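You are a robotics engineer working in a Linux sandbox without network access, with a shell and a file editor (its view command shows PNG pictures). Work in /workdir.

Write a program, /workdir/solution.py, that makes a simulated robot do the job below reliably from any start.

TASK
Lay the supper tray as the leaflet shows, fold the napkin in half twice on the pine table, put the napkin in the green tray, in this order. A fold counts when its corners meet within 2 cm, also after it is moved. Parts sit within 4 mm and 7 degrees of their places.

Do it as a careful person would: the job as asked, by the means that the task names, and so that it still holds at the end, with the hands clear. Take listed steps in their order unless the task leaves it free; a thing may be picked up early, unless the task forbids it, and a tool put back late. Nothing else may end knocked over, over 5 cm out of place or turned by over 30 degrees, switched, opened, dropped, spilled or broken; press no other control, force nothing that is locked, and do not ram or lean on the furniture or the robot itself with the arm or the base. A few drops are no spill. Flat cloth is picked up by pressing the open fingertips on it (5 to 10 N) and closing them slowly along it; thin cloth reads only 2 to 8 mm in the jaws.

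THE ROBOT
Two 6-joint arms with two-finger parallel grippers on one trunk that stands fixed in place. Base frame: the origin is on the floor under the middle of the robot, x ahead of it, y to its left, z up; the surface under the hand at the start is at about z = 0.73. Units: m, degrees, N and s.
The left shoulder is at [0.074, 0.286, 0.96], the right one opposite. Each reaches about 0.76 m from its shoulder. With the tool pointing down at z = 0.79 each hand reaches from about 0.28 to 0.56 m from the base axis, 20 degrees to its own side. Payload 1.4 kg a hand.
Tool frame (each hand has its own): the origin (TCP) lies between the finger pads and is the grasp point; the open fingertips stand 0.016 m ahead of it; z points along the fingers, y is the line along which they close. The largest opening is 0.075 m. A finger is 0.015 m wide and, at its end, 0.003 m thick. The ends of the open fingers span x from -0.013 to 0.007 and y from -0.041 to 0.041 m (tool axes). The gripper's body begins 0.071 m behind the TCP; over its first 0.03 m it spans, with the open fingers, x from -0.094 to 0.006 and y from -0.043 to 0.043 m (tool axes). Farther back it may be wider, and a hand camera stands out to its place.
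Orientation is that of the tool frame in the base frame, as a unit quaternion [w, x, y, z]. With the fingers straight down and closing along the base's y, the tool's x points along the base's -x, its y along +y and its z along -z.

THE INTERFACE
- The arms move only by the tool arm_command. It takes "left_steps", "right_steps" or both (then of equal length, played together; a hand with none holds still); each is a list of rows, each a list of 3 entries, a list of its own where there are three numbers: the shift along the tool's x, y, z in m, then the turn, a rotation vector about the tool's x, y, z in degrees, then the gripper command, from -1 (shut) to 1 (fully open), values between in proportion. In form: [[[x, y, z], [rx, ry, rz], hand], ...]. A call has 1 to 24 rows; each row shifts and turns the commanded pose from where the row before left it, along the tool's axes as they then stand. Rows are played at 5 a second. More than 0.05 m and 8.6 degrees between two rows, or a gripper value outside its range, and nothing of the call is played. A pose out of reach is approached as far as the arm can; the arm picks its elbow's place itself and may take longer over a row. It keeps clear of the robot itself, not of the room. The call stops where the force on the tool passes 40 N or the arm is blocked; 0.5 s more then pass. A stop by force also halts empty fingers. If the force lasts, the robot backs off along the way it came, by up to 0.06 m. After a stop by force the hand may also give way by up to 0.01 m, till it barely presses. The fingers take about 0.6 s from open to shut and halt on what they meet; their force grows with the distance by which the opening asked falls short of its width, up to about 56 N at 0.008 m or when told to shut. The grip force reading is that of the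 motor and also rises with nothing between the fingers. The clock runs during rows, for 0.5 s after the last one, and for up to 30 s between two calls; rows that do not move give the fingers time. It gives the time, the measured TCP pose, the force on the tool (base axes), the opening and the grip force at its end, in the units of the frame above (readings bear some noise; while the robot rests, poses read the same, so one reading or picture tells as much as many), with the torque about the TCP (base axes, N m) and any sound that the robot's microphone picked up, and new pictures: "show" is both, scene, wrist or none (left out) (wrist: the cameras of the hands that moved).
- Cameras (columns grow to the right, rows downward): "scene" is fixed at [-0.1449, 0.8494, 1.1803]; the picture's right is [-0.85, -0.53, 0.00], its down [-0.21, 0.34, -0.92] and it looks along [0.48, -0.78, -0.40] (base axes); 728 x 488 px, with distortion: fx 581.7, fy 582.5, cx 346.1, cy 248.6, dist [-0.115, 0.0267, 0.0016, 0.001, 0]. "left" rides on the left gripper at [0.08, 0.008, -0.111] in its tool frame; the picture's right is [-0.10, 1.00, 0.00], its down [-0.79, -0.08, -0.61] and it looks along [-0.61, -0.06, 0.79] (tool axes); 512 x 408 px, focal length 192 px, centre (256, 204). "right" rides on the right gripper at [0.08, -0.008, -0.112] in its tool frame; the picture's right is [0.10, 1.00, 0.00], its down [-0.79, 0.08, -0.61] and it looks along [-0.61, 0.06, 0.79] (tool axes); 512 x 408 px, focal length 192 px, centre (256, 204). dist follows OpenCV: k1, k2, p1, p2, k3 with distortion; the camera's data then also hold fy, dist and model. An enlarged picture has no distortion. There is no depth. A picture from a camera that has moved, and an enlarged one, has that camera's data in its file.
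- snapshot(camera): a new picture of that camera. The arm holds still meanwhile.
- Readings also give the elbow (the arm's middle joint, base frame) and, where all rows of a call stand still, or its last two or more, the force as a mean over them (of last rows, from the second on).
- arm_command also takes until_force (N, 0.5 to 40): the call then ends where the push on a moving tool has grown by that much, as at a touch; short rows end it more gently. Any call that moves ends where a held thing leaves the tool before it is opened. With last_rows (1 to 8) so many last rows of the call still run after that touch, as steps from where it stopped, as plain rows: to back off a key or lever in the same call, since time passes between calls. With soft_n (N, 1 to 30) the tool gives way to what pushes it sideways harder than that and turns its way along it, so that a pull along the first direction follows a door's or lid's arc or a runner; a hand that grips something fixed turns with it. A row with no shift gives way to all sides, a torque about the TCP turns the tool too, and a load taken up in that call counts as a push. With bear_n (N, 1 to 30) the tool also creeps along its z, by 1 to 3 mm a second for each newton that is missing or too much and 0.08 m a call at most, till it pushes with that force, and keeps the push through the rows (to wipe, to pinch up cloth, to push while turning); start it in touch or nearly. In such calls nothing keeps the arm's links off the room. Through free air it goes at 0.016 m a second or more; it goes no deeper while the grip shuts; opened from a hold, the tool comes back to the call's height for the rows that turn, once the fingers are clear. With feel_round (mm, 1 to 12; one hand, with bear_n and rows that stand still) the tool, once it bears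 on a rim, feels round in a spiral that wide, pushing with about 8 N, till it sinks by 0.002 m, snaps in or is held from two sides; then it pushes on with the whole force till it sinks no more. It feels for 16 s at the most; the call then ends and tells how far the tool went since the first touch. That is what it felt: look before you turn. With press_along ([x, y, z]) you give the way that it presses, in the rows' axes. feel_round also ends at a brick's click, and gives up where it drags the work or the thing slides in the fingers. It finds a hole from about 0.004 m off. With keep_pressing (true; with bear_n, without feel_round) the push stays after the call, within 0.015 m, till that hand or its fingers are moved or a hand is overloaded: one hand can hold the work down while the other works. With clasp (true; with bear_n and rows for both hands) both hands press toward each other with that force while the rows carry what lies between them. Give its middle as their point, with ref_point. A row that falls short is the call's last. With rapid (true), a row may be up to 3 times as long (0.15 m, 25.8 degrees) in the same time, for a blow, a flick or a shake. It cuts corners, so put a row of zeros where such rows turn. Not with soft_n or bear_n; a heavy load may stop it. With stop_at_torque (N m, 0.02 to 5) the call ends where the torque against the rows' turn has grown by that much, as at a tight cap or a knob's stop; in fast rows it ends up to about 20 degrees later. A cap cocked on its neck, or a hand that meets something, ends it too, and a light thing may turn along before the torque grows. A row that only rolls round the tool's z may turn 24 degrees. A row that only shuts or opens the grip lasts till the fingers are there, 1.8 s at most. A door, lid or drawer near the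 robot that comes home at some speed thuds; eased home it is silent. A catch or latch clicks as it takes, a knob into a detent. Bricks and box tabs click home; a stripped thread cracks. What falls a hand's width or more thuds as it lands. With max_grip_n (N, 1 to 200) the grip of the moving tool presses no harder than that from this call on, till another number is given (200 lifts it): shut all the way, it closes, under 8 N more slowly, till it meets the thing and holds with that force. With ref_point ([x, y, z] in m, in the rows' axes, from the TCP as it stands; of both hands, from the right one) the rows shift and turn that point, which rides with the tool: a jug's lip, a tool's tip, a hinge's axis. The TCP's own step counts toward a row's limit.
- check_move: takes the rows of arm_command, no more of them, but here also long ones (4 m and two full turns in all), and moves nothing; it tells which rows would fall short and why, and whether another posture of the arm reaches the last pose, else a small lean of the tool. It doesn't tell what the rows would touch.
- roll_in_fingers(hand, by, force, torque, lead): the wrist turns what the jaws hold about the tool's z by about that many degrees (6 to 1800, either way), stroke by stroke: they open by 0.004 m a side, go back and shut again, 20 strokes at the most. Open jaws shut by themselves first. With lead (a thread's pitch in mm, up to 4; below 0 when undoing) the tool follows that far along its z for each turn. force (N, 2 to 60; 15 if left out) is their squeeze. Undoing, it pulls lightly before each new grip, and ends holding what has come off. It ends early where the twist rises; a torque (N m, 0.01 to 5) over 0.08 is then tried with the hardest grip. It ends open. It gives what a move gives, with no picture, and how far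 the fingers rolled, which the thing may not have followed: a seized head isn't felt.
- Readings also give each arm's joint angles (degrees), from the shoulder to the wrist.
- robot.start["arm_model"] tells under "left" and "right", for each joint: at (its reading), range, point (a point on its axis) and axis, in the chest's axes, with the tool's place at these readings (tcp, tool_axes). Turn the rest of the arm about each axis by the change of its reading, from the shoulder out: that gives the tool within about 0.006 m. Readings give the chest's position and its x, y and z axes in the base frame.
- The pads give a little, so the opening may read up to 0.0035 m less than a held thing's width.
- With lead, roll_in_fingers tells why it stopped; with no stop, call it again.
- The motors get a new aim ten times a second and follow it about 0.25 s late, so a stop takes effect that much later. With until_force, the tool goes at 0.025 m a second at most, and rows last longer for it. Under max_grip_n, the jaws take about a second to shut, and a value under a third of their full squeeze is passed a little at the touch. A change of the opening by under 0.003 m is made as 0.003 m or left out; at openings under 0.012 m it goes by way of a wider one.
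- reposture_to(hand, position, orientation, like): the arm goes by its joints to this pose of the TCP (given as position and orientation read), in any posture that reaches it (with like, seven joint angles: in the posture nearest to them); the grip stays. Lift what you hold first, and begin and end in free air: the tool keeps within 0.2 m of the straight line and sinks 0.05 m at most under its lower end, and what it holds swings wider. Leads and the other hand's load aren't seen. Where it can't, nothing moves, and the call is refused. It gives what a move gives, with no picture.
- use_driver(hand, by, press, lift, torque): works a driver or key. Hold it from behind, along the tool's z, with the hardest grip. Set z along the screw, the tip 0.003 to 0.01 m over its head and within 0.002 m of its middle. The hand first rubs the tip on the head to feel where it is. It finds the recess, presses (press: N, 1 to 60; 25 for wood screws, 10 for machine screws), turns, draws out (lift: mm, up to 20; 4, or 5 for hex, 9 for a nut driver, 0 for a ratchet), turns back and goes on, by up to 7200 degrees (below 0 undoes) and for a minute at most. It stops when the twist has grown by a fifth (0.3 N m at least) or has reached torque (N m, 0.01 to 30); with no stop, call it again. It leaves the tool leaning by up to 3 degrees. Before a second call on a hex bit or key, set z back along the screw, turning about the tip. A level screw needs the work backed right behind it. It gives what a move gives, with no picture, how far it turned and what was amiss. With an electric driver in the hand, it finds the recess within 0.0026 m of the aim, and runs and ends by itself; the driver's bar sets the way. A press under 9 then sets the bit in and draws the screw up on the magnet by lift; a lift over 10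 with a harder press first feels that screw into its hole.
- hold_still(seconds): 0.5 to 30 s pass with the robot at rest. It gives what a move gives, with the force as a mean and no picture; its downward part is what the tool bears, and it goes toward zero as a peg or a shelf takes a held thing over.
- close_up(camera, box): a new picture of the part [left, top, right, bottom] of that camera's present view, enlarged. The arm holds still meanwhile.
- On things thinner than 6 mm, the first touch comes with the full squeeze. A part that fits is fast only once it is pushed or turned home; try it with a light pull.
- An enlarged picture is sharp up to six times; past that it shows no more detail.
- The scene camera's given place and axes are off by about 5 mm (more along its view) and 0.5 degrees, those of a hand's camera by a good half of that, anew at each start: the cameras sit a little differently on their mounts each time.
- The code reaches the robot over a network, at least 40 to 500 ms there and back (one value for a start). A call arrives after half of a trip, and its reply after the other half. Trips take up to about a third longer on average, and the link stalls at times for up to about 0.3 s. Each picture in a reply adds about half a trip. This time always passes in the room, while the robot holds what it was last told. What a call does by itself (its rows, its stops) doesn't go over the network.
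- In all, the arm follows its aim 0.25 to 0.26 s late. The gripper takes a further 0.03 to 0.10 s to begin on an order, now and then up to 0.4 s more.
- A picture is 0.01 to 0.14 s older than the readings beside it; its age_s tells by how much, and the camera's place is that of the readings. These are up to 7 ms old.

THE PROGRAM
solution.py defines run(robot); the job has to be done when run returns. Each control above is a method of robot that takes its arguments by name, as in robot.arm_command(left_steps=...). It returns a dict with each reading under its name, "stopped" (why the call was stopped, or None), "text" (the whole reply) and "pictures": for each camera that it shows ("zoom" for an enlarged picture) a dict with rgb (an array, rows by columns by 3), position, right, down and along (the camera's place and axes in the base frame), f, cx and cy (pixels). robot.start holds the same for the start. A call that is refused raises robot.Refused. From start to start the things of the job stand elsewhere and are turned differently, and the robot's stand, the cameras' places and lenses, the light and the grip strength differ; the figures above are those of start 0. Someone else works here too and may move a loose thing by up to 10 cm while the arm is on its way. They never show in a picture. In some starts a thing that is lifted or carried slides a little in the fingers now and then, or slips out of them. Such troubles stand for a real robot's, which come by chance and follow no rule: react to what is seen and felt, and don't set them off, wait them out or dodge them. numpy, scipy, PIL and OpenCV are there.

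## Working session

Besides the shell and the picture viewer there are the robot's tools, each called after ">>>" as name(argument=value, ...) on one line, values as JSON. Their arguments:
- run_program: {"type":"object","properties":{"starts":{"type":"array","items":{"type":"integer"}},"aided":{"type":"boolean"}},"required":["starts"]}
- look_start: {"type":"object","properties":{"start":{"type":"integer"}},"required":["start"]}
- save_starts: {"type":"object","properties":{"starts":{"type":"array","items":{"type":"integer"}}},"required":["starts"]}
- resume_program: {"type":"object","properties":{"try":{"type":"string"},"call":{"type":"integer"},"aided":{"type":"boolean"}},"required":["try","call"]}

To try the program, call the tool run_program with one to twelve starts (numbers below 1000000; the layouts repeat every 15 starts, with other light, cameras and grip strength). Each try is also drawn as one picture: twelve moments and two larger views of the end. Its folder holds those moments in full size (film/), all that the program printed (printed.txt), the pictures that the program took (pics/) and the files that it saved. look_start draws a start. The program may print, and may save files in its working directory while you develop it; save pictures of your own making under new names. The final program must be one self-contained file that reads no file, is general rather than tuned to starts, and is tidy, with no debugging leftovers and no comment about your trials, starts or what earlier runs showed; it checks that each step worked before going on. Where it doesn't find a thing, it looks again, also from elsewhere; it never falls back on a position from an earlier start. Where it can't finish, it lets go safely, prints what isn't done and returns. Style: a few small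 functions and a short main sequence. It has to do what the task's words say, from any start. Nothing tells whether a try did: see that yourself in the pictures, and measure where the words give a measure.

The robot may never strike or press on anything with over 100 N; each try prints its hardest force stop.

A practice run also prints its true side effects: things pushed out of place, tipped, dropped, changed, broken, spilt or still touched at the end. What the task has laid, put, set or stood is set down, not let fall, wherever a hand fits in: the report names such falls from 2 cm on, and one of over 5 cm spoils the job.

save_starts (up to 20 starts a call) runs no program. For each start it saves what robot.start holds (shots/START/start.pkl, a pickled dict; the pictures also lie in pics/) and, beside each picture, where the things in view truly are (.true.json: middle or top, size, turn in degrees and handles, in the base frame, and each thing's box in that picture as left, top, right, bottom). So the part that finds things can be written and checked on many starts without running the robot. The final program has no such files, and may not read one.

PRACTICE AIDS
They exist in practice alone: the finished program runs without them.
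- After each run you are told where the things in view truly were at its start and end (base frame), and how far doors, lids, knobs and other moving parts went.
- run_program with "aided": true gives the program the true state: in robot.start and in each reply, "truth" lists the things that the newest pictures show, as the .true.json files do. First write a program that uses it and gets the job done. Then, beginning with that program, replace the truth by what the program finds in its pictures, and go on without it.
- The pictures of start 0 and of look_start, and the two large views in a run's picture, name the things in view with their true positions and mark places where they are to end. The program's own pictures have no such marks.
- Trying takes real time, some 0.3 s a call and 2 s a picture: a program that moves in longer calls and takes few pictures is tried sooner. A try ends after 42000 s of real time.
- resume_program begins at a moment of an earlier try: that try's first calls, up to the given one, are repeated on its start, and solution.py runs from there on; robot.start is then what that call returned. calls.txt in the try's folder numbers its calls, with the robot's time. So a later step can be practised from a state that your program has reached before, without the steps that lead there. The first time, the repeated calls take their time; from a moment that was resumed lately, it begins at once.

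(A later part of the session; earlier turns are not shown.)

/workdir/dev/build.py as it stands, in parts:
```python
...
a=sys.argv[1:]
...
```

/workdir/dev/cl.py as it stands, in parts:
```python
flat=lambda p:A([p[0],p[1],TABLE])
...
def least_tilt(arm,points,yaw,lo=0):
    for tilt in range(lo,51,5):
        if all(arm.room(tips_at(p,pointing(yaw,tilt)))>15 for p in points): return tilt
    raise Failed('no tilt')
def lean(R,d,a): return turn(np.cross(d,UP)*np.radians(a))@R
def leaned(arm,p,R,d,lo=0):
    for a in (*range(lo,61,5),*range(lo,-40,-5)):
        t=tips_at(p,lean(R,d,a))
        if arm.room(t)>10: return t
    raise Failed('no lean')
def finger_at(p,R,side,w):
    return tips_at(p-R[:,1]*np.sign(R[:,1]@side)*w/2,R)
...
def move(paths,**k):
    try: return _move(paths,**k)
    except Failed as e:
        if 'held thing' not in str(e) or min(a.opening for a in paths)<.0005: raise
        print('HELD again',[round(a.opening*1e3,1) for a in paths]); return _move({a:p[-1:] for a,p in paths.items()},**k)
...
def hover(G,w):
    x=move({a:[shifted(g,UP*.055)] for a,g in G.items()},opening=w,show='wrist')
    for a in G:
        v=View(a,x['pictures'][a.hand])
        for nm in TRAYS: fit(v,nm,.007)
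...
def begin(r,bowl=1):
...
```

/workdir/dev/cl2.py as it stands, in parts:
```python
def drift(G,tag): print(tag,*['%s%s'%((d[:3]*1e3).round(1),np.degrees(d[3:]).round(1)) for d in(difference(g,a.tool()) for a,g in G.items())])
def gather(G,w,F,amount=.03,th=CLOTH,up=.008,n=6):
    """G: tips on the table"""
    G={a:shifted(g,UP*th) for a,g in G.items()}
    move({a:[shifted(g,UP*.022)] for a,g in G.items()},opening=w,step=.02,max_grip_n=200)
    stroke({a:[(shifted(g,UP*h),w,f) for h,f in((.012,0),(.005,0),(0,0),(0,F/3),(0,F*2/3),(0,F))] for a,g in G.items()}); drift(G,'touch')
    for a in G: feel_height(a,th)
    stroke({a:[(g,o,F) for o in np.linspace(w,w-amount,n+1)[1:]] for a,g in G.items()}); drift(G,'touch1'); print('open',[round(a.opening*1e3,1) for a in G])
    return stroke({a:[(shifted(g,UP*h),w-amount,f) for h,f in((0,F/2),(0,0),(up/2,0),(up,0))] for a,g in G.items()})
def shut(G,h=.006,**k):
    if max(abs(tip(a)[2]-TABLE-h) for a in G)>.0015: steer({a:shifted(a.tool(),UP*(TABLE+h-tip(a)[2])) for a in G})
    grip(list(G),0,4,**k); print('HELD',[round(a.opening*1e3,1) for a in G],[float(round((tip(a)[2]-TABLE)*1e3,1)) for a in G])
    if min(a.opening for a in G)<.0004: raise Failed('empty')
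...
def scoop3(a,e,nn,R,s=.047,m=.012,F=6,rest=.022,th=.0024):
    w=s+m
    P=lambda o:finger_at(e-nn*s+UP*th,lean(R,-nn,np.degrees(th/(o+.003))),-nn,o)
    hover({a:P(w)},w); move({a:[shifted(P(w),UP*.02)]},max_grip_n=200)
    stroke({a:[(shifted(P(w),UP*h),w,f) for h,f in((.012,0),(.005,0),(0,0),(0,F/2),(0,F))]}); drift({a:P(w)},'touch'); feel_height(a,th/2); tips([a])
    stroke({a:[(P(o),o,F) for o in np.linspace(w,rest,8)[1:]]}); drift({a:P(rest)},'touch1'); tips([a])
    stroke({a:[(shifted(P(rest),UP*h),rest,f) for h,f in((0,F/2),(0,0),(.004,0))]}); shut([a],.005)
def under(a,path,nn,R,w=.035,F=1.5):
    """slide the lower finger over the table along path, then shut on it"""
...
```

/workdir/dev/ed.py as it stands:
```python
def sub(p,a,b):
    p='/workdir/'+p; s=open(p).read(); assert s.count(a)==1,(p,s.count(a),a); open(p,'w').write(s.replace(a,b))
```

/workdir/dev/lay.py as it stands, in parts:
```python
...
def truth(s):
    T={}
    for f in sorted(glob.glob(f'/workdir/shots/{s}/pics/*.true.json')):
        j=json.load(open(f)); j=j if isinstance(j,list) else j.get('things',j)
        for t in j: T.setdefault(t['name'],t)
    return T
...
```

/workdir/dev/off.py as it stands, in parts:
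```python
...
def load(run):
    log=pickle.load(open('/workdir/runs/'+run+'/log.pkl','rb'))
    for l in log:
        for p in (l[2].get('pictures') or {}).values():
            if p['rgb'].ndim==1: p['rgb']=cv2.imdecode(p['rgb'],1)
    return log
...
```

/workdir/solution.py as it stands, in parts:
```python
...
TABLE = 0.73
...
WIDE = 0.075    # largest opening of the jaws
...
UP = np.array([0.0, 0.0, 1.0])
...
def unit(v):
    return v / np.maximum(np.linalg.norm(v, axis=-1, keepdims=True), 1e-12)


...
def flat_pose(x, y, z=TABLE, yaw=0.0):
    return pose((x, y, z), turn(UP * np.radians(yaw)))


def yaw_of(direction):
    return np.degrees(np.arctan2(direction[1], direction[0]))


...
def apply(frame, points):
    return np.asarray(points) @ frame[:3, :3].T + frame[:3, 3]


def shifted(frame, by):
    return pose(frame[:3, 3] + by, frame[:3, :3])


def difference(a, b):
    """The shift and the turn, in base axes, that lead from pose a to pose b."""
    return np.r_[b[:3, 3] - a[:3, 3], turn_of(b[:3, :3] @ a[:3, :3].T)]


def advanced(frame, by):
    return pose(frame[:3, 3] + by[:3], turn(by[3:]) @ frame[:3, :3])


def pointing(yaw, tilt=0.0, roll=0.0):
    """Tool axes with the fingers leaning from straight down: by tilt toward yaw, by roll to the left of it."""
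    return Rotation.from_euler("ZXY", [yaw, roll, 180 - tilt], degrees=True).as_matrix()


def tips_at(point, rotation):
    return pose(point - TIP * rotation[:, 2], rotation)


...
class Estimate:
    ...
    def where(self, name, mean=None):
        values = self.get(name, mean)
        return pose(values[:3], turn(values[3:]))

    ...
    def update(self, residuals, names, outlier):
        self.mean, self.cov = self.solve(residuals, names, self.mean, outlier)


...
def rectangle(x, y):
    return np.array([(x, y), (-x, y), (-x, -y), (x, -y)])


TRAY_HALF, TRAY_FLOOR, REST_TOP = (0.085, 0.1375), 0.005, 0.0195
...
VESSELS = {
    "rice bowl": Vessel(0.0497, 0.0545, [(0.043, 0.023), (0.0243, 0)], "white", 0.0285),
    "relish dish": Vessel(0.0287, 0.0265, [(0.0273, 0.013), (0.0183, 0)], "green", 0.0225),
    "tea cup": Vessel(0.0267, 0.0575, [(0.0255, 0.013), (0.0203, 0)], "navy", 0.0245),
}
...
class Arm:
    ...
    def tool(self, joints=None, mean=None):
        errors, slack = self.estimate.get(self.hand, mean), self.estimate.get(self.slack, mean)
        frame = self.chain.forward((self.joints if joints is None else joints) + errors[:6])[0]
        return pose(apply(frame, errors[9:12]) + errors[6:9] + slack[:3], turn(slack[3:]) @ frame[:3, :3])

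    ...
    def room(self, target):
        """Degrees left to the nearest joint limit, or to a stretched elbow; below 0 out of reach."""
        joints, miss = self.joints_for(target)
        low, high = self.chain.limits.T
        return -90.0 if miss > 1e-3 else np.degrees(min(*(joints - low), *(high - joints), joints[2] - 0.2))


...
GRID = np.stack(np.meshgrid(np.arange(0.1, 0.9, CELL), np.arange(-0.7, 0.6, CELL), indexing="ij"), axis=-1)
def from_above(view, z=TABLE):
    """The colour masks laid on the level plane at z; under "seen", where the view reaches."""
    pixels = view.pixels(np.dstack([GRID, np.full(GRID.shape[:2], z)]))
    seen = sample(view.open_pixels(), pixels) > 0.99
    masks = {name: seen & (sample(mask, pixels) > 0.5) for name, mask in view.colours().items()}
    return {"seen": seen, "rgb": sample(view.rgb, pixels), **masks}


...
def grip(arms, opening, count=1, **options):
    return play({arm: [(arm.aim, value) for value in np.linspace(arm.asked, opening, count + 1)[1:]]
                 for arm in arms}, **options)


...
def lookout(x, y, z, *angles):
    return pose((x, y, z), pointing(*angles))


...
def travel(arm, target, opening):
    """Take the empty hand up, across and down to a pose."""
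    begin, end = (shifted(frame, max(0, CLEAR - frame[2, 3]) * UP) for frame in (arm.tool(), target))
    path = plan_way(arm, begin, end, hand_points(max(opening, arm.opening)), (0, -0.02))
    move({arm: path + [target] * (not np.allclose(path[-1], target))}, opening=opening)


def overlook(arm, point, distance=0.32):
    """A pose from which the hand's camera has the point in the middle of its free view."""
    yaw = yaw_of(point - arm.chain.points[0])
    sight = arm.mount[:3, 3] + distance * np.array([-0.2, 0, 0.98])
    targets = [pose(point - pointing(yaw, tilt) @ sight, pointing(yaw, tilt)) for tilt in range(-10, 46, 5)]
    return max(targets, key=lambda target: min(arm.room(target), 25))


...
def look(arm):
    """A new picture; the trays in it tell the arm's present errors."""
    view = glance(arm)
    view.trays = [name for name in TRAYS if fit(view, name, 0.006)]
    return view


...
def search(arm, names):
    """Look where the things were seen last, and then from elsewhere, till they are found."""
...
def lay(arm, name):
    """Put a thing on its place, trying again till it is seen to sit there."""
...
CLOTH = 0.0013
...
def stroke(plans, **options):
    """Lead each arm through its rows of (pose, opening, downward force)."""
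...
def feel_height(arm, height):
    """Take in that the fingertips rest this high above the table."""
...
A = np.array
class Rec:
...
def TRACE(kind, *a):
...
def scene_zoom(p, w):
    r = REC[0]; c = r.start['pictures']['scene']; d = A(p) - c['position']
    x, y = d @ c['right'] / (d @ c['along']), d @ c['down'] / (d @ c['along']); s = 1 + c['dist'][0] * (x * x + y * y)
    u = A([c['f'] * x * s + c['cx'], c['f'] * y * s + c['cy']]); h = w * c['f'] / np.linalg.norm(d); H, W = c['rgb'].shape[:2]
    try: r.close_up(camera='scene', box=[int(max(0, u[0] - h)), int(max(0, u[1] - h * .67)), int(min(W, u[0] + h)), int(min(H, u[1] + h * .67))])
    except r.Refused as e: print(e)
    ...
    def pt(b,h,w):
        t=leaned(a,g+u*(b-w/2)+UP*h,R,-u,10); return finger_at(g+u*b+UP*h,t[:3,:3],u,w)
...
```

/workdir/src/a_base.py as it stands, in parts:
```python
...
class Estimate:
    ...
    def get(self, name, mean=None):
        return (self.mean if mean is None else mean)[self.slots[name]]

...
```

View /workdir/dev/m1.jpg

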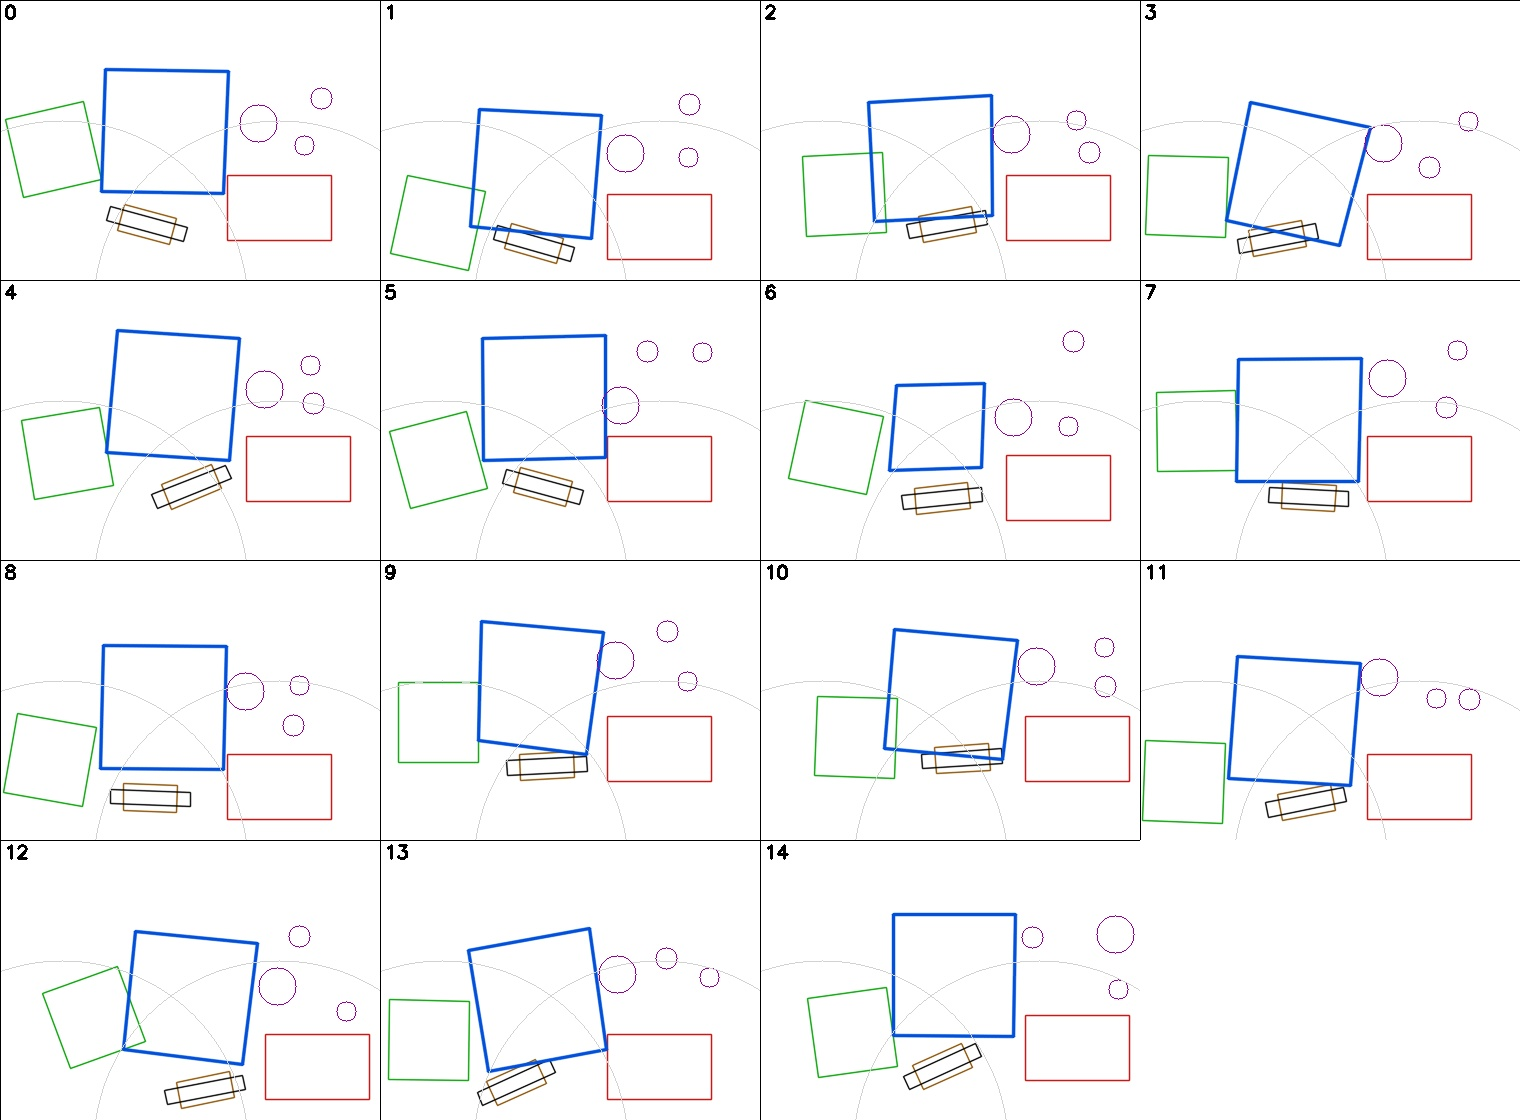

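```bash
cd /workdir; python3 - <<'E'
import glob,pickle
seen={}
for d in sorted(glob.glob('runs/*'),reverse=True):
    s=int(d.split('start')[1])%15
    if s in seen: continue
    try: log=pickle.load(open(d+'/log.pkl','rb'))
    except Exception: continue
    T={}
    for e in log:
        for t in e[2].get('truth') or []: T.setdefault(t['name'],t)
    if 'supper tray leaflet' in T and 'supper tray' in T:
        L=T['supper tray leaflet']; seen[s]=1; print(s,d,L['centre'],L.get('size'),L['yaw'],round(L['centre'][0]-T['supper tray']['centre'][0],3))
E
cat src/f_finding.py src/g_laying.py
```

```text
8 runs/026_start68 [0.761, -0.09, 0.863] [0.42, 0.193, 0.265] -81.0 0.478
0 runs/025_start30 [0.827, -0.09, 0.863] [0.42, 0.193, 0.265] -89.0 0.494
7 runs/022_start67 [0.9, -0.092, 0.863] [0.42, 0.193, 0.265] -88.0 0.517
5 runs/019_start50 [0.897, -0.178, 0.863] [0.42, 0.193, 0.265] -81.0 0.514
11 runs/013_start41 [0.816, -0.092, 0.863] [0.42, 0.193, 0.265] -92.0 0.533
13 runs/012_start58 [0.79, -0.188, 0.863] [0.42, 0.193, 0.265] -101.0 0.507
12 runs/012_start57 [0.811, -0.219, 0.863] [0.42, 0.193, 0.265] -85.0 0.528
9 runs/012_start54 [0.89, -0.057, 0.863] [0.42, 0.193, 0.265] -94.0 0.507
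4 runs/012_start49 [0.882, -0.099, 0.863] [0.42, 0.193, 0.265] -101.0 0.499
1 runs/012_start46 [0.806, -0.113, 0.863] [0.42, 0.193, 0.265] -83.0 0.523
14 runs/009_start59 [0.845, -0.208, 0.863] [0.42, 0.193, 0.265] -87.0 0.512
6 runs/009_start51 [0.876, -0.114, 0.863] [0.42, 0.193, 0.265] -89.0 0.543
2 runs/007_start32 [0.777, -0.142, 0.863] [0.42, 0.193, 0.265] -74.0 0.444
# ---------------------------------------------------------------- finding a way

HOVER = 0.05
CLEAR = TABLE + 0.11    # a hand at this height passes over all that stands on the table


def hand_points(opening):
    """Points all over the hand, in the tool's frame."""
    return np.concatenate([np.linspace(a, b, 5) for piece in gripper_pieces(opening) + WRIST
                           for a, b in itertools.combinations(np.array(piece), 2)])


def clearance(estimate, points, but=None):
    """How far the points stay from the wall and from the vessels."""
    gaps = [points[:, 1].min() - estimate.get("wall")[0]]
    for name in VESSELS.keys() & estimate.slots.keys() - {but}:
        x, y, z = (points - estimate.get(name)[:3]).T
        gaps.append(np.maximum(np.hypot(x, y) - VESSELS[name].radius, z - VESSELS[name].height).min())
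    return min(gaps)


def plan_way(arm, begin, end, points, heights, load=None):
    """The lowest, and then the straightest, way on which these points of the tool pass the other things."""
    def gap(frame):
        return clearance(arm.estimate, apply(frame, points), load)

    way = (end - begin)[:3, 3]
    halfway = arm.tool((arm.joints_for(begin)[0] + arm.joints_for(end)[0]) / 2)[:3, :3]
    asides = sorted(np.linspace(-0.12, 0.12, 13), key=abs)
    for height, aside, share in itertools.product(heights, asides, (0.5, 0.25, 0.75)):
        bend = pose(begin[:3, 3] + share * way + aside * unit(np.cross(UP, way)), halfway)
        if load:
            bend[:3, :3] = advanced(begin, share * difference(begin, end))[:3, :3]
        path = [shifted(frame, height * UP) for frame in (begin, bend, end)]
        needed = min(0.012, gap(path[0]) - 0.002, gap(path[2]) - 0.002)
        if all(gap(advanced(a, part * difference(a, b))) > needed for a, b in zip(path, path[1:])
               for part in np.linspace(0, 1, 9)) and allowed(arm, path, arm.opening):
            TRACE("way", height, share, round(aside, 2), round(needed, 3))  # DEV
            return path
    raise Failed("there is no free way for the hand")


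def travel(arm, target, opening):
    """Take the empty hand up, across and down to a pose."""
    begin, end = (shifted(frame, max(0, CLEAR - frame[2, 3]) * UP) for frame in (arm.tool(), target))
    path = plan_way(arm, begin, end, hand_points(max(opening, arm.opening)), (0, -0.02))
    move({arm: path + [target] * (not np.allclose(path[-1], target))}, opening=opening)


def overlook(arm, point, distance=0.32):
    """A pose from which the hand's camera has the point in the middle of its free view."""
    yaw = yaw_of(point - arm.chain.points[0])
    sight = arm.mount[:3, 3] + distance * np.array([-0.2, 0, 0.98])
    targets = [pose(point - pointing(yaw, tilt) @ sight, pointing(yaw, tilt)) for tilt in range(-10, 46, 5)]
    return max(targets, key=lambda target: min(arm.room(target), 25))


# ---------------------------------------------------------------- finding the tableware

# How uncertain the place and the lean of a thing are.
STANDING = [0.02, 0.02, 0.0005, 0.01, 0.01]
PERCHED = [0.01, 0.01, 0.003, 0.08, 0.08]
# Places to look at, in the tray's frame.
SEARCHED = [(0.17, 0, 0), (0.29, 0, 0), (0, 0.3, 0), (0.2, 0.15, 0), (0, 0.15, 0), (0, 0, 0)]


def place_of(estimate, name):
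    return estimate.where("tray") @ pose(PLACES[name])


def spot_vessel(view, name):
    """The place with the best round rim of the right size and colour."""
    vessel = VESSELS[name]
    masks = from_above(view, TABLE + vessel.height)
    dx, dy = np.gradient(cv2.GaussianBlur(np.log(masks["rgb"] + 10), (0, 0), 0.8), axis=(0, 1))
    grain = np.sum((dx + 1j * dy) ** 2, axis=2) / (np.sum(dx ** 2 + dy ** 2, axis=2) + 0.003) * masks["seen"]
    cells = np.add.outer(np.arange(-30, 31), 1j * np.arange(-30, 31)) * CELL
    ring = np.exp(-((np.abs(cells) - vessel.radius) / CELL) ** 2)
    roundness = signal.fftconvolve(grain, ring * np.exp(-2j * np.angle(cells)) / ring.sum(), "same").real
    colour, napkin = (cv2.GaussianBlur(np.float32(masks[key]), (0, 0), 0.7 * vessel.radius / CELL)
                      for key in (vessel.colour, "blue"))
    reached = np.linalg.norm(GRID - view.arm.chain.points[0, :2], axis=2) < 0.72
    score = roundness * np.minimum(colour / (0.1 if vessel.colour == "navy" else 0.3), 1) * (napkin < 0.2) * reached
    cell = np.unravel_index(score.argmax(), score.shape)
    TRACE("spot", name, round(score[cell], 2), round(colour[cell], 2), GRID[cell])  # DEV
    return flat_pose(*GRID[cell]) if score[cell] > 0.35 else None


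def spot_stick(view, name):
    """The pose of the best pale line, other than the one that the other chopstick makes."""
    estimate, height = view.arm.estimate, TABLE + STAND_TOP + STICK_THICK / 2
    masks = from_above(view, height)
    pale = np.log(masks["rgb"].min(axis=2) + 10)
    ridge = cv2.morphologyEx(pale, cv2.MORPH_TOPHAT, np.ones((7, 7))) > 0.16
    ridge &= ~ndimage.binary_closing(masks["blue"], iterations=5)
    for other in set(STICKS) & estimate.slots.keys() - {name}:
        local = np.abs((GRID - estimate.get(other)[:2]) @ estimate.where(other)[:2, :2])
        ridge &= (local[..., 0] > 0.007) | (local[..., 1] > STICK_HALF + 0.01)
    ground = masks["wood"] | masks["brown"] | masks["red"] | masks["blue"]
    score, x, y, yaw = best_match(ridge, ground, masks["seen"], [rectangle(0.002, STICK_HALF)], range(-50, 51, 2))
    TRACE("spot", name, np.round([score, x, y, yaw], 3))  # DEV
    return flat_pose(x, y, height, yaw) if score > 0.3 else None


def look(arm):
    """A new picture; the trays in it tell the arm's present errors."""
    view = glance(arm)
    view.trays = [name for name in TRAYS if fit(view, name, 0.006)]
    return view


def measure(arm, name, frame):
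    """Find a thing close to where it is expected, in an enlarged picture."""
    over_tray = np.all(np.abs(apply(np.linalg.inv(arm.estimate.where("tray")), frame[:3, 3])[:2]) < np.add(TRAY_HALF, 0.02))
    if name in VESSELS:
        arm.estimate.put(name, frame, (PERCHED if over_tray else STANDING) + [1e-4])
    else:
        arm.estimate.put(name, frame, [0.02, 0.02, 0.001, 0.015, 1e-4, 0.1])
    view = glance(arm, np.concatenate([apply(frame, BODIES[name]) + margin for margin in circle(0.015, 4)]))
    return fit(view, name, *((0.008, 0.6) if name in VESSELS else (0.005, 0.72)), edges=EDGES if over_tray else ON_WOOD)


def find(view, name):
    """Search the whole view for a piece of tableware."""
    frame = (spot_vessel if name in VESSELS else spot_stick)(view, name)
    return frame is not None and measure(view.arm, name, frame)


def search(arm, names):
    """Look where the things were seen last, and then from elsewhere, till they are found."""
    estimate, missing = arm.estimate, list(names)
    tray = estimate.where("tray")
    points = [estimate.get(name)[:3] for name in names if name in estimate.slots]
    for x, y, _ in points + list(apply(tray, SEARCHED if names[0] in VESSELS else SEARCHED[2:])):
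        travel(arm, overlook(arm, np.array([max(x, 0.28), max(y, tray[1, 3] - 0.03), TABLE])), WIDE)
        view = look(arm)
        missing = [name for name in missing if not find(view, name)]
        if not missing:
            return
    raise Failed(f"the {missing[0]} was not found")


# ---------------------------------------------------------------- laying the tray

def holds(name):
    """Ways to hold a thing, as the tilt and the tool's pose in the thing's frame."""
    if name in STICKS:
        return [(tilt, tips_at(np.array([0, -0.012 * side, -0.003]), pointing(90 * side, tilt)))
                for side in (1, -1) for tilt in (0, -10, 10, -20, 20)]
    vessel, tilts = VESSELS[name], (0, 10, 20, 30, 35, 40, 45, 50)
    if 2 * vessel.radius < WIDE:
        return [(tilt, pose((-0.002, 0, 0.7 * vessel.height + 0.006), pointing(0, tilt))) for tilt in tilts]
    return [(tilt, tips_at(np.array([0.0002 * tilt - 0.005, side * (vessel.radius - 0.005), vessel.height - 0.015]),
                           pointing(0, tilt, -11 * side))) for side in (1, -1) for tilt in tilts]


def plan_grip(arm, name, opening):
    """The tool's poses, in the thing's frame, to take it where it is and to put it on its place."""
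    estimate, plans = arm.estimate, []
    # A vessel may be turned about its upright; a chopstick rolls about its length to suit the jaws.
    angles = np.arange(-135, 136, 15) if name in VESSELS else np.arange(0, 26, 5)
    spins = [pose(rotation=turn(np.radians(angle) * np.eye(3)[2 if name in VESSELS else 1])) for angle in angles]
    ends = level(estimate.where(name)), place_of(estimate, name)
    hands = hand_points(opening), hand_points(OPENINGS[name][2])

    def cost(tool, hand):
        gap = clearance(estimate, apply(tool, hand), name)
        room = min(arm.room(tool), arm.room(shifted(tool, HOVER * UP))) if gap > 0.003 else -1
        return 0.01 / min(gap, 0.02) + 8 / min(room, 35) if room > 2 else np.inf

    @functools.cache
    def free(end, spin, hold):
        return allowed(arm, [ends[end] @ spins[spin] @ holds(name)[hold][1]], opening)

    turning = np.abs(np.subtract.outer(angles, angles)) / 300 if name in VESSELS else np.add.outer(angles, angles) / 30
    for k, (tilt, hold) in enumerate(holds(name)):
        costs = np.add.outer(*([cost(end @ spin @ hold, hand) for spin in spins] for end, hand in zip(ends, hands)))
        plans += [(costs[i, j] + turning[i, j] + abs(tilt) / 50, i, j, k)
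                  for i, j in np.argwhere(np.isfinite(costs)) if abs(angles[i] - angles[j]) < 170]
    for _, i, j, k in sorted(plans):
        if free(0, i, k) and free(1, j, k):
            TRACE("plan", name, round(_, 2), "tilt", holds(name)[k][0], "spins", angles[i], angles[j])  # DEV
            return spins[i] @ holds(name)[k][1], spins[j] @ holds(name)[k][1]
    raise Failed(f"the {name} can't be reached")


def holding(arm):
    return arm.asked < 0.001 < arm.opening


def pick_up(arm, name, hold, opening):
    """Close in on a thing, looking once more just before the fingers reach it, and take it."""
    estimate = arm.estimate

    def above(height):
        return shifted(level(estimate.where(name)) @ hold, height * UP)

    travel(arm, above(HOVER), opening)
    look(arm)
    for heights in ([0.03], [0.012, 0.0]):
        if not measure(arm, name, level(estimate.where(name))):
            raise Failed(f"the {name} is no longer there")
        for height in heights:
            steer({arm: above(height)})
    TRACE("picture", arm, name)  # DEV
    if np.linalg.norm(difference(arm.tool(), above(0))[:3]) > 0.006:
        raise Failed(f"the fingers did not get round the {name}")
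    grip([arm], 0.0, 4, max_grip_n=30)
    if not holding(arm):
        raise Failed(f"the fingers missed the {name}")


def set_down(arm, name, hold):
    """Carry a thing to its place, see how it lies in the fingers, and lower it till it all but touches."""
    estimate = arm.estimate
    points = np.r_[hand_points(arm.opening), apply(np.linalg.inv(hold), BODIES[name])]
    path = plan_way(arm, arm.tool(), place_of(estimate, name) @ hold, points, (0.026, 0.045, 0.08), name)
    move({arm: path[:1]}, step=0.008)
    move({arm: path[1:]}, step=0.02)
    for heights in ([0.02, 0.015], [0.011, 0.007, 0.004, 0.0015 if name in STICKS else 0]):
        look(arm)
        if measure(arm, name, arm.tool() @ np.linalg.inv(hold)):
            hold = np.linalg.inv(estimate.where(name)) @ arm.tool()
        TRACE("error", arm, name)  # DEV
        for height in heights:
            steer({arm: shifted(place_of(estimate, name) @ hold, height * UP)})
    TRACE("picture", arm, name)  # DEV
    grip([arm], OPENINGS[name][2], 2)
    steer({arm: shifted(arm.tool(), HOVER * UP)})


def let_go(arm):
    """Lower what the hand holds till it touches down, open the fingers and raise the hand."""
    if holding(arm):
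        for _ in range(3):
            grip([arm], 0.0, 20, bear_n=3)
        grip([arm], min(WIDE, arm.opening + 0.012), 2)
    if arm.tool()[2, 3] < CLEAR:
        play({arm: [(shifted(arm.aim, height * UP), arm.asked) for height in np.linspace(0.01, 0.06, 6)]})


def in_place(estimate, name):
    off = np.linalg.inv(place_of(estimate, name)) @ estimate.where(name)
    TRACE("off", name, np.round(off[:3, 3] * 1e3, 1), round(lean_of(off), 1))  # DEV
    if name in VESSELS:    # a vessel that stands level near its ring stands in it
        return np.linalg.norm(off[:3, 3]) < 0.005 and lean_of(off) < 3.5
    return np.linalg.norm(off[:2, 3]) < 0.0027 and abs(yaw_of(off[:3, 0])) < 4


def lay(arm, name):
    """Put a thing on its place, trying again till it is seen to sit there."""
    estimate, seen = arm.estimate, name in arm.estimate.slots
    for _ in range(6):
        if not seen:
            search(arm, [name])
        if in_place(estimate, name):
            return
        beside = name in STICKS and np.linalg.norm(difference(estimate.where(name), place_of(estimate, name))[:3]) < 0.04
        opening = OPENINGS[name][2 if beside else 0]
        try:
            take, put = plan_grip(arm, name, opening)
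            pick_up(arm, name, take, opening)
            set_down(arm, name, put)
            look(arm)
            seen = measure(arm, name, place_of(estimate, name))
        except Failed as trouble:
            print(f"Trying the {name} again: {trouble}")
            let_go(arm)
            seen = False
    raise Failed(f"the {name} is not in its place")


def lay_tray(arm):
    search(arm, list(VESSELS))
    for name in PLACES:
        lay(arm, name)
        TRACE("FINAL")  # DEV
        TRACE("error", arm, name)  # DEV
```

```bash
cd /workdir/dev; python3 - <<'E'
import cv2,numpy as np,json
from lay import truth
ims=[]
for s in(2,17,3,10,12,1):
    im=cv2.imread(f'../shots/{s}/pics/000_scene.png'); j=json.load(open(f'../shots/{s}/pics/000_scene.true.json'))
    b=[t for t in j['things'] if t['name']=='napkin'][0]['box']; cx,cy=(b[0]+b[2])/2,(b[1]+b[3])/2; w=(b[2]-b[0])*.8
    M=np.array([[256/w,0,256-cx*256/w],[0,256/w,190-cy*256/w]]); im=cv2.warpAffine(im,M,(512,380),flags=cv2.INTER_CUBIC); cv2.putText(im,str(s),(4,18),0,.6,(0,255,255),2); ims.append(im)
    print(s,truth(s)['napkin']['own_corners'],truth(s)['napkin'].get('top_z'))
cv2.imwrite('m1.jpg',np.vstack([np.hstack(ims[:3]),np.hstack(ims[3:])]))
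E
```

```text
2 [[0.628, -0.159, 0.731], [0.611, 0.164, 0.732], [0.297, 0.149, 0.75], [0.314, -0.163, 0.755]] 0.764
17 [[0.628, -0.159, 0.731], [0.611, 0.164, 0.732], [0.297, 0.149, 0.75], [0.314, -0.163, 0.755]] 0.764
3 [[0.544, -0.157, 0.731], [0.61, 0.159, 0.731], [0.3, 0.223, 0.751], [0.233, -0.076, 0.731]] 0.753
10 [[0.669, -0.227, 0.731], [0.698, 0.095, 0.731], [0.385, 0.123, 0.751], [0.356, -0.188, 0.741]] 0.768
12 [[0.608, -0.227, 0.731], [0.638, 0.094, 0.731], [0.33, 0.125, 0.761], [0.288, -0.188, 0.731]] 0.767
1 [[0.575, -0.134, 0.731], [0.593, 0.187, 0.731], [0.283, 0.211, 0.759], [0.253, -0.107, 0.731]] 0.769
```

View /workdir/dev/m1.jpg

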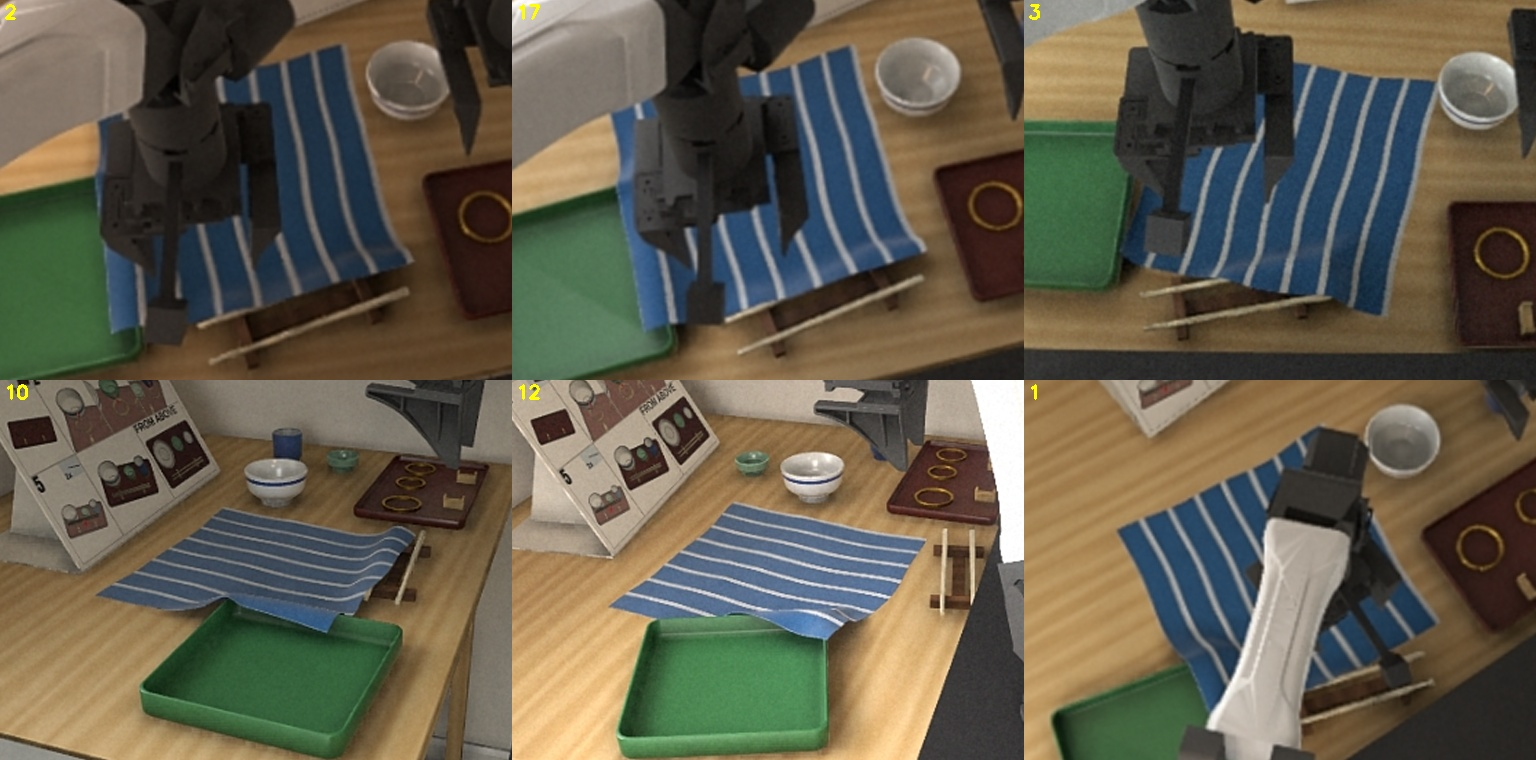

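```bash
cd /workdir; grep -hE '^#(9|11|13|15) ' runs/024*/out.txt runs/025*/out.txt | cut -c1-120
cd dev; python3 - <<'E'
from lay import truth
print('LAYOUTS=',{s:[round(v,3) for v in truth(s)['chopstick stand']['centre'][:2]] for s in range(15)},file=open('keys.py','w'))
print('''def layout(r): return min(LAYOUTS,key=lambda s:np.linalg.norm(A(r.T['chopstick stand']['centre'][:2])-LAYOUTS[s]))''',file=open('keys.py','a'))
E
cat > cl3.py <<'E'
def gap_between(a,ha,b,hb):
    def one(a,ha,b,hb):
        c=rectangle(*ha); P=np.concatenate([np.linspace(p,q,12) for p,q in zip(c,np.roll(c,1,0))]); f=np.linalg.inv(b)@a
        q=np.abs(P@f[:2,:2].T+f[:2,3])-hb; return (np.linalg.norm(np.maximum(q,0),axis=1)+np.minimum(q.max(axis=1),0)).min()
    return min(one(a,ha,b,hb),one(b,hb,a,ha))
def plan_drag(N,tray,green,stand):
    H=(.163,.163); cs=np.c_[rectangle(*H),np.zeros(4)]; far=max(apply(N,cs)[:,0].max(),tray[0,3]+.35)
    def cost(v):
        f=flat_pose(v[0],v[1],TABLE,v[2]*200)
        lack=[need-gap_between(f,H,o,h) for o,h,need in((green,(.102,.102),.016),(tray,TRAY_HALF,.008),(stand,(.032,.095),.014))]+[(apply(f,cs)[:,0].max()-far)*.3]
        return np.sum(np.maximum(lack,0)**2)+.002*np.sum((v-v0)**2)
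    from scipy.optimize import minimize
    v0=np.r_[N[:2,3],yaw_of(N[:3,0])/200]
    b=min((minimize(cost,v0+[dx,0,a],method='Powell',options=dict(xtol=1e-3,direc=np.eye(3)*.01)) for dx in(0,.06) for a in(-.04,.04)),key=lambda r:r.fun)
    return flat_pose(*b.x[:2],TABLE,b.x[2]*200),np.sqrt([cost(v0),b.fun])
def frame_of(C):
    u=unit(flat(C[1])-flat(C[0])); d=unit(flat(C[0])-flat(C[3])); c=flat(C[0])+(u-d)*.161
    return flat_pose(*c,yaw_of(d+np.cross(u,UP)))
def drag(a,N,M,F=5,w=.07):
    p=A([.04,-.10,CLOTH]); y=yaw_of(apply(N,p)-a.chain.points[0])-yaw_of(N[:3,0])
    t=max(least_tilt(a,[apply(f,p)+UP*.05],yaw_of(f[:3,0])+y,5) for f in(N,M)); h=tips_at(p,pointing(y,t))
    travel(a,shifted(N@h,UP*.03),w); look(a)
    stroke({a:[(shifted(N@h,UP*z),w,f) for z,f in((.016,0),(.006,0),(0,0),(0,F/2),(0,F))]}); drift({a:N@h},'touch'); feel_height(a,CLOTH)
    D=difference(N,M); n=3+int(np.linalg.norm(D*[1,1,1,.15,.15,.15])/.008)
    stroke({a:[(advanced(N,D*[k**.7,k**1.6,0,0,0,k])@h,w,F) for k in np.linspace(0,1,n)[1:]]+[(M@h,w,F/2),(M@h,w,1)]}); drift({a:M@h},'dragged')
    stroke({a:[(shifted(M@h,UP*z),w,0) for z in(0,.008,.025,.05,.08)]},show='wrist')
def fold1(arms,nap,yl,w1=.053,F1=8,amount=.031,IN=.015,LE=25):
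    left,right=arms; sg={left:1,right:-1}; est=left.estimate
    C=nap(); ml,mr=flat((C[1]+C[2])/2),flat((C[0]+C[3])/2); u=unit(ml-mr); d=np.cross(u,UP); c=(ml+mr)/2
    p={a:c+sg[a]*u*(.161-IN) for a in arms}
    T={a:least_tilt(a,[p[a]+UP*.06],yaw_of(-sg[a]*u),5) for a in arms}; print('tilt',list(T.values()))
    R={a:pointing(yaw_of(-sg[a]*u),T[a]) for a in arms}; G={a:tips_at(p[a],R[a]) for a in arms}
    hover(G,w1); gather(G,w1,F1,amount); shut(G,show='wrist'); C=nap('pinched')
    print('NOTE sides',[round(np.linalg.norm(C[i]-C[j])*1e3) for i,j in((1,2),(0,3))])
    move({a:[shifted(a.tool(),UP*.04),leaned(a,p[a]+UP*.175,R[a],d)] for a in arms},step=.02)
    xf=est.where('tray')[0,3]+.115; yc=yl-.161
    R={a:pointing(-sg[a]*90,T[a]) for a in arms}
    at=lambda a,s,h,lo=0:leaned(a,A([xf+s,yc+sg[a]*(.162-IN),TABLE+h]),R[a],X,lo)
    far=min(.24,.69-xf); print('xf',xf,yc,far)
    move({a:[at(a,far,.17,40)] for a in arms},step=.02)
    move({a:[at(a,far-.01,.15,40),at(a,.10,.10,40),at(a,.03,.03,LE),at(a,0,.012,LE)] for a in arms},step=.02)
    move({a:[at(a,-.002,.016,LE)] for a in arms},opening=.016); move({a:[at(a,-.008,.04,LE),at(a,0,.09,LE)] for a in arms},step=.015,show='wrist')
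    return nap('FOLD1')
def carry(a,nap,mid,u,LC=42):
    est=a.estimate; d=np.cross(u,UP)
    travel(a,overlook(a,mid+u*.05,.26),.035); v=look(a)
    P=GRID[from_above(v,TABLE+.008)['blue']]-mid[:2]; b=P@u[:2]; b=b[(abs(P@d[:2])<.012)&(abs(b)<.14)].max(); print('NOTE edge',round((b+.08)*1e3))
    e=mid+u*b; tilt=next(t for t in range(10,46,5) if a.room(tips_at(e+UP*.03,lean(pointing(yaw_of(d),t),-u,LC)))>10 or t==45)
    R=lean(pointing(yaw_of(d),tilt),-u,LC); travel(a,finger_at(e+u*.012+UP*.05,R,u,.035),.035)
    under(a,[e+u*.012,e-u*.014],u,R); nap('held')
    green=est.where('green tray'); g=green[:3,1]; R2=pointing(yaw_of(g)-90,tilt)
    to=lambda s,h,lo=LC:leaned(a,green[:3,3]+g*s+UP*h,R2,-g,lo)
    move({a:[shifted(a.tool(),UP*.04+u*.01),to(-.17,.075),to(-.07,.065),to(0,.055),to(.066,.04,30),to(.07,.025,25)]},step=.016)
    grip([a],.016,2); move({a:[to(.1,.07,25),leaned(a,green[:3,3]+[-.03,0,.17],pointing(0),X)]},step=.02,opening=WIDE,show='wrist'); scene_zoom(green[:3,3],.14); nap('TRAY')
E
cat > e17.py <<'E'
def main(r):
    est,arms,nap,k=begin(r,0); left,right=arms; k=layout(r)
    V={0:('B',.035,40,.047),8:('C',.044,.0,58),5:('B',.045,40,.044),7:('C',.044,.015,58),11:('B',.035,20,.044),9:('C',.032,.01,50),
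       14:('B',.045,25,.040),13:('C',.06,.01,62),1:('B',.04,45,.040),3:('B',.055,40,.047),12:('B',.035,40,.050),10:('C',.044,.025,58)}[k]; print('LAY',*V)
    move({left:[lookout(.33,.4,.93,0,0)]}); search(right,list(VESSELS))
    for n in VESSELS: lay(right,n); TRACE('error',right,n)
    W=est.where('tray')@np.linalg.inv(flat_pose(*r.T['supper tray']['centre'][:2])); t=r.T['chopstick stand']
    N=frame_of(nap('first')); M,c=plan_drag(N,est.where('tray'),est.where('green tray'),W@flat_pose(*t['centre'][:2],TABLE,t['yaw']+90))
    D=difference(N,M); print('NOTE drag',(D[:2]*1e3).round(),round(np.degrees(D[5])),(c*1e3).round())
    if c[0]-c[1]>.004: drag(right,N,M); D=difference(M,frame_of(nap('dragged'))); print('NOTE miss',(D[:2]*1e3).round(),round(np.degrees(D[5]))); scene_zoom(M[:3,3],.25)
    travel(right,lookout(.40,-.2,.88,80,10),WIDE); move({left:[lookout(.40,.2,.88,-80,10)]})
    C=fold1(arms,nap,.02)
    el,er=flat((C[1]+C[2])/2),flat((C[0]+C[3])/2); u=unit(el-er); d=np.cross(u,UP); y0=yaw_of(d); a=right
    e=el-d*.08; g=er-d*.08
    move({left:[lookout(.42,.30,.86,-60,30)],right:[lookout(e[0]-.09,e[1]-.1,.85,30,25)]},opening=WIDE)
    def see(tag,p): scene_zoom(p,.14); return nap(tag)
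    if V[0]=='B':
        _,H,LE,s=V
        tilt=least_tilt(a,[e+UP*.06-u*.015],y0,20); R=pointing(y0,tilt); print('tilt',tilt)
        scoop3(a,e,u,R,s,m=.008); see('scooped',e-u*.05)
        Rt=lambda b:pointing(y0,np.interp(b,(.12,.25),(20,tilt)))
        at=lambda b,h,lo=LE:leaned(a,g+u*b+UP*h,Rt(b),u,lo)
        move({a:[at(.322-s-.005,H*.7,LE//2),at(.322-s-.04,H),at(.16,H),at(s+.016,H),at(s+.004,.018)]},step=.012); see('down',g+u*.08)
        Rf=a.tool()[:3,:3]; w=.016; pt=lambda b,h,x=0,w=w:finger_at(g+u*b+UP*h+d*x,Rf,-u,w)
        move({a:[pt(s-.004,.012)]},opening=w,step=.006); move({a:[pt(-.02,.008),pt(-.01,.05),pt(.07,.06,-.06)]},step=.012); see('swept',g+u*.08)
        Rf=lean(pointing(y0,10),u,25); grip([a],0.)
        move({a:[pt(b,h,x,0) for b,h,x in((.06,.019,-.05),(-.005,.017,-.068),(0,.05,-.06),(.06,.05,.0))]},step=.014)
        Rf=lean(pointing(y0,30),u,10)
        move({a:[pt(b,h,x,0) for b,h,x in((.06,.04,.045),(.06,.012,.045),(-.005,.010,.065),(0,.06,.04))]},step=.014)
    else:
        _,H,px,L=V; M=el-d*.159; p=M+d*.018-u*.018
        ori=lambda f,l:lean(pointing(y0+90-f,0),d,l); R=ori(0,48)
        hover({a:finger_at(p-d*.03,R,-d,.035)},.035); under(a,[p-d*.03,p],-d,R); k=H/.044
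        at=lambda f,l,b,h,x=0:tips_at(p-u*b+UP*h-d*x,ori(f,l))
        move({a:[at(30,50,.004*k,.022*k,px/2),at(60,L-3,.012*k,.036*k,px),at(90,L,.028*k,H,px)]},step=.008); see('scooped',e-u*.05)
        move({a:[at(120,L-3,.05*k,.042*k,px),at(150,48,.075*k,.036,px/2),at(175,35,.11*k,.035)]},step=.01); see('flip',e-u*.08)
        move({a:[at(175,25,.17,.035),at(175,25,.275,.035),at(175,25,.286,.018)]},step=.012); see('down',g+u*.08)
        grip([a],.016); move({a:[at(175,25,.286,.04,.014),at(175,20,.286,.08,.01)]},step=.012)
    travel(a,lookout(.36,-.33,.90,30,10),WIDE); see('FOLD2',g+u*.08)
    carry(left,nap,g+u*.08,u)
E
cd ..; python3 dev/build.py keys.py+cl.py+cl2.py+cl3.py+e17.py; cd dev; cat > t23.py <<'E'
import runpy,time,numpy as np
globals().update(runpy.run_path('../solution.py'))
from lay import truth
for s in range(15):
    T=truth(s); F=lambda n:flat_pose(*T[n]['centre'][:2],TABLE,T[n]['yaw']+90); t=time.time()
    N=frame_of(A(T['napkin']['own_corners'])); M,c=plan_drag(N,F('supper tray'),F('green tray'),F('chopstick stand')); D=difference(N,M)
    print(s,(D[:2]*1e3).round(),round(np.degrees(D[5])),(c*1e3).round(),M[:2,3].round(3),round(yaw_of(M[:3,0])),round(time.time()-t,1))
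E
python3 t23.py
```

```text
#9 t=96.6   l4 [0.465 0.131 0.754] F[0.4, -0.5, -0.1] o=11.1 g=50
#11 t=98.8   l7 [0.464 0.086 0.776] F[0.7, -0.1, 0.6] o=10.5 g=48
#13 t=101.4   l9 [0.461 0.016 0.776] F[1.8, -0.6, -0.6] o=10.5 g=48
#15 t=105.4   l16 [ 0.46  -0.099  0.774] F[0.0, 0.8, 0.8] o=10.5 g=48
#9 t=150.7   l4 [0.516 0.122 0.75 ] F[-0.2, 0.7, 0.8] o=8.4 g=27
#11 t=153.5   l8 [0.516 0.072 0.78 ] F[-0.5, 0.0, -0.4] o=2.4 g=56
#13 t=156.5   l9 [0.513 0.005 0.777] F[0.3, 0.9, -0.7] o=2.4 g=56
#15 t=161.1   l17 [ 0.513 -0.108  0.761] F[-3.7, 3.3, 1.2] o=2.4 g=56
1328 lines
0 [-0. -0.] 2 [13. 11.] [0.535 0.016] 0 0.6
1 [ 47. -31.] 3 [64. 19.] [0.471 0.009] -1 0.7
2 [ 68. -40.] -2 [72. 19.] [ 0.526 -0.04 ] 0 0.6
3 [57.  0.] 13 [74.  5.] [0.478 0.041] 0 0.7
4 [  6. -10.] 2 [19.  1.] [ 0.583 -0.015] -2 1.2
5 [14.  2.] -1 [9. 7.] [0.584 0.019] 0 1.0
6 [ 86. -69.] -5 [107.  14.] [ 0.529 -0.044] -5 0.5
7 [ 11. -12.] 1 [19.  4.] [0.523 0.021] 0 0.9
8 [-2.  0.] -1 [2. 0.] [0.491 0.02 ] -1 1.0
9 [  8. -26.] 7 [54.  6.] [0.552 0.019] 0 0.5
10 [ 50. -37.] 5 [78.  8.] [ 0.574 -0.084] -1 0.5
11 [12. -0.] 4 [20.  1.] [0.469 0.044] 0 0.6
12 [ 18. -22.] 26 [64. 16.] [ 0.481 -0.07 ] 20 0.6
13 [28.  0.] -9 [31.  3.] [0.486 0.034] 0 0.3
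14 [  7. -18.] 1 [21.  2.] [ 0.53  -0.076] 0 0.7
```

```bash
cd /workdir; python3 - <<'E'
import sys; sys.path.insert(0,'dev')
from ed import sub
sub('dev/cl3.py',"tray[0,3]+.35)","tray[0,3]+.37)")
sub('dev/cl3.py',"+.002*np.sum((v-v0)**2)","+.002*np.sum((v-v0)**2)+.03*v[2]**2")
sub('dev/e17.py',"0:('B',.035,40,.047)","0:('B',.035,35,.047)")
sub('dev/e17.py',"5:('B',.045,40,.044)","5:('B',.045,-30,.047)")
sub('dev/e17.py',"11:('B',.035,20,.044)","11:('B',.035,-20,.044)")
sub('dev/e17.py',"14:('B',.045,25,.040)","14:('B',.045,0,.040)")
sub('dev/e17.py',"3:('B',.055,40,.047),12:('B',.035,40,.050)","3:('B',.055,-35,.044),12:('B',.035,-35,.050)")
sub('dev/e17.py',"at=lambda b,h,lo=LE:leaned(a,g+u*b+UP*h,Rt(b),u,lo)","at=lambda b,h:leaned(a,g+u*b+UP*h,Rt(b),u,int(np.interp(b,(.2,.28),(LE,LE/4))))")
sub('dev/e17.py',"H*.7,LE//2)","H*.7)")
sub('dev/e17.py',"finger_at(g+u*b+UP*h+d*x,Rf,-u,w)","tips_at(g+u*b+UP*(h+w/2*abs(Rf[2,1]))+d*x,Rf)")
sub('dev/e17.py',"move({a:[pt(s-.004,.012)]},opening=w,step=.006); move({a:[pt(-.02,.008)","move({a:[pt(s+.002,.013)]},opening=w,step=.006); move({a:[pt(-.01,.011)")
E
python3 dev/build.py keys.py+cl.py+cl2.py+cl3.py+e17.py
```

```text
1328 lines
```

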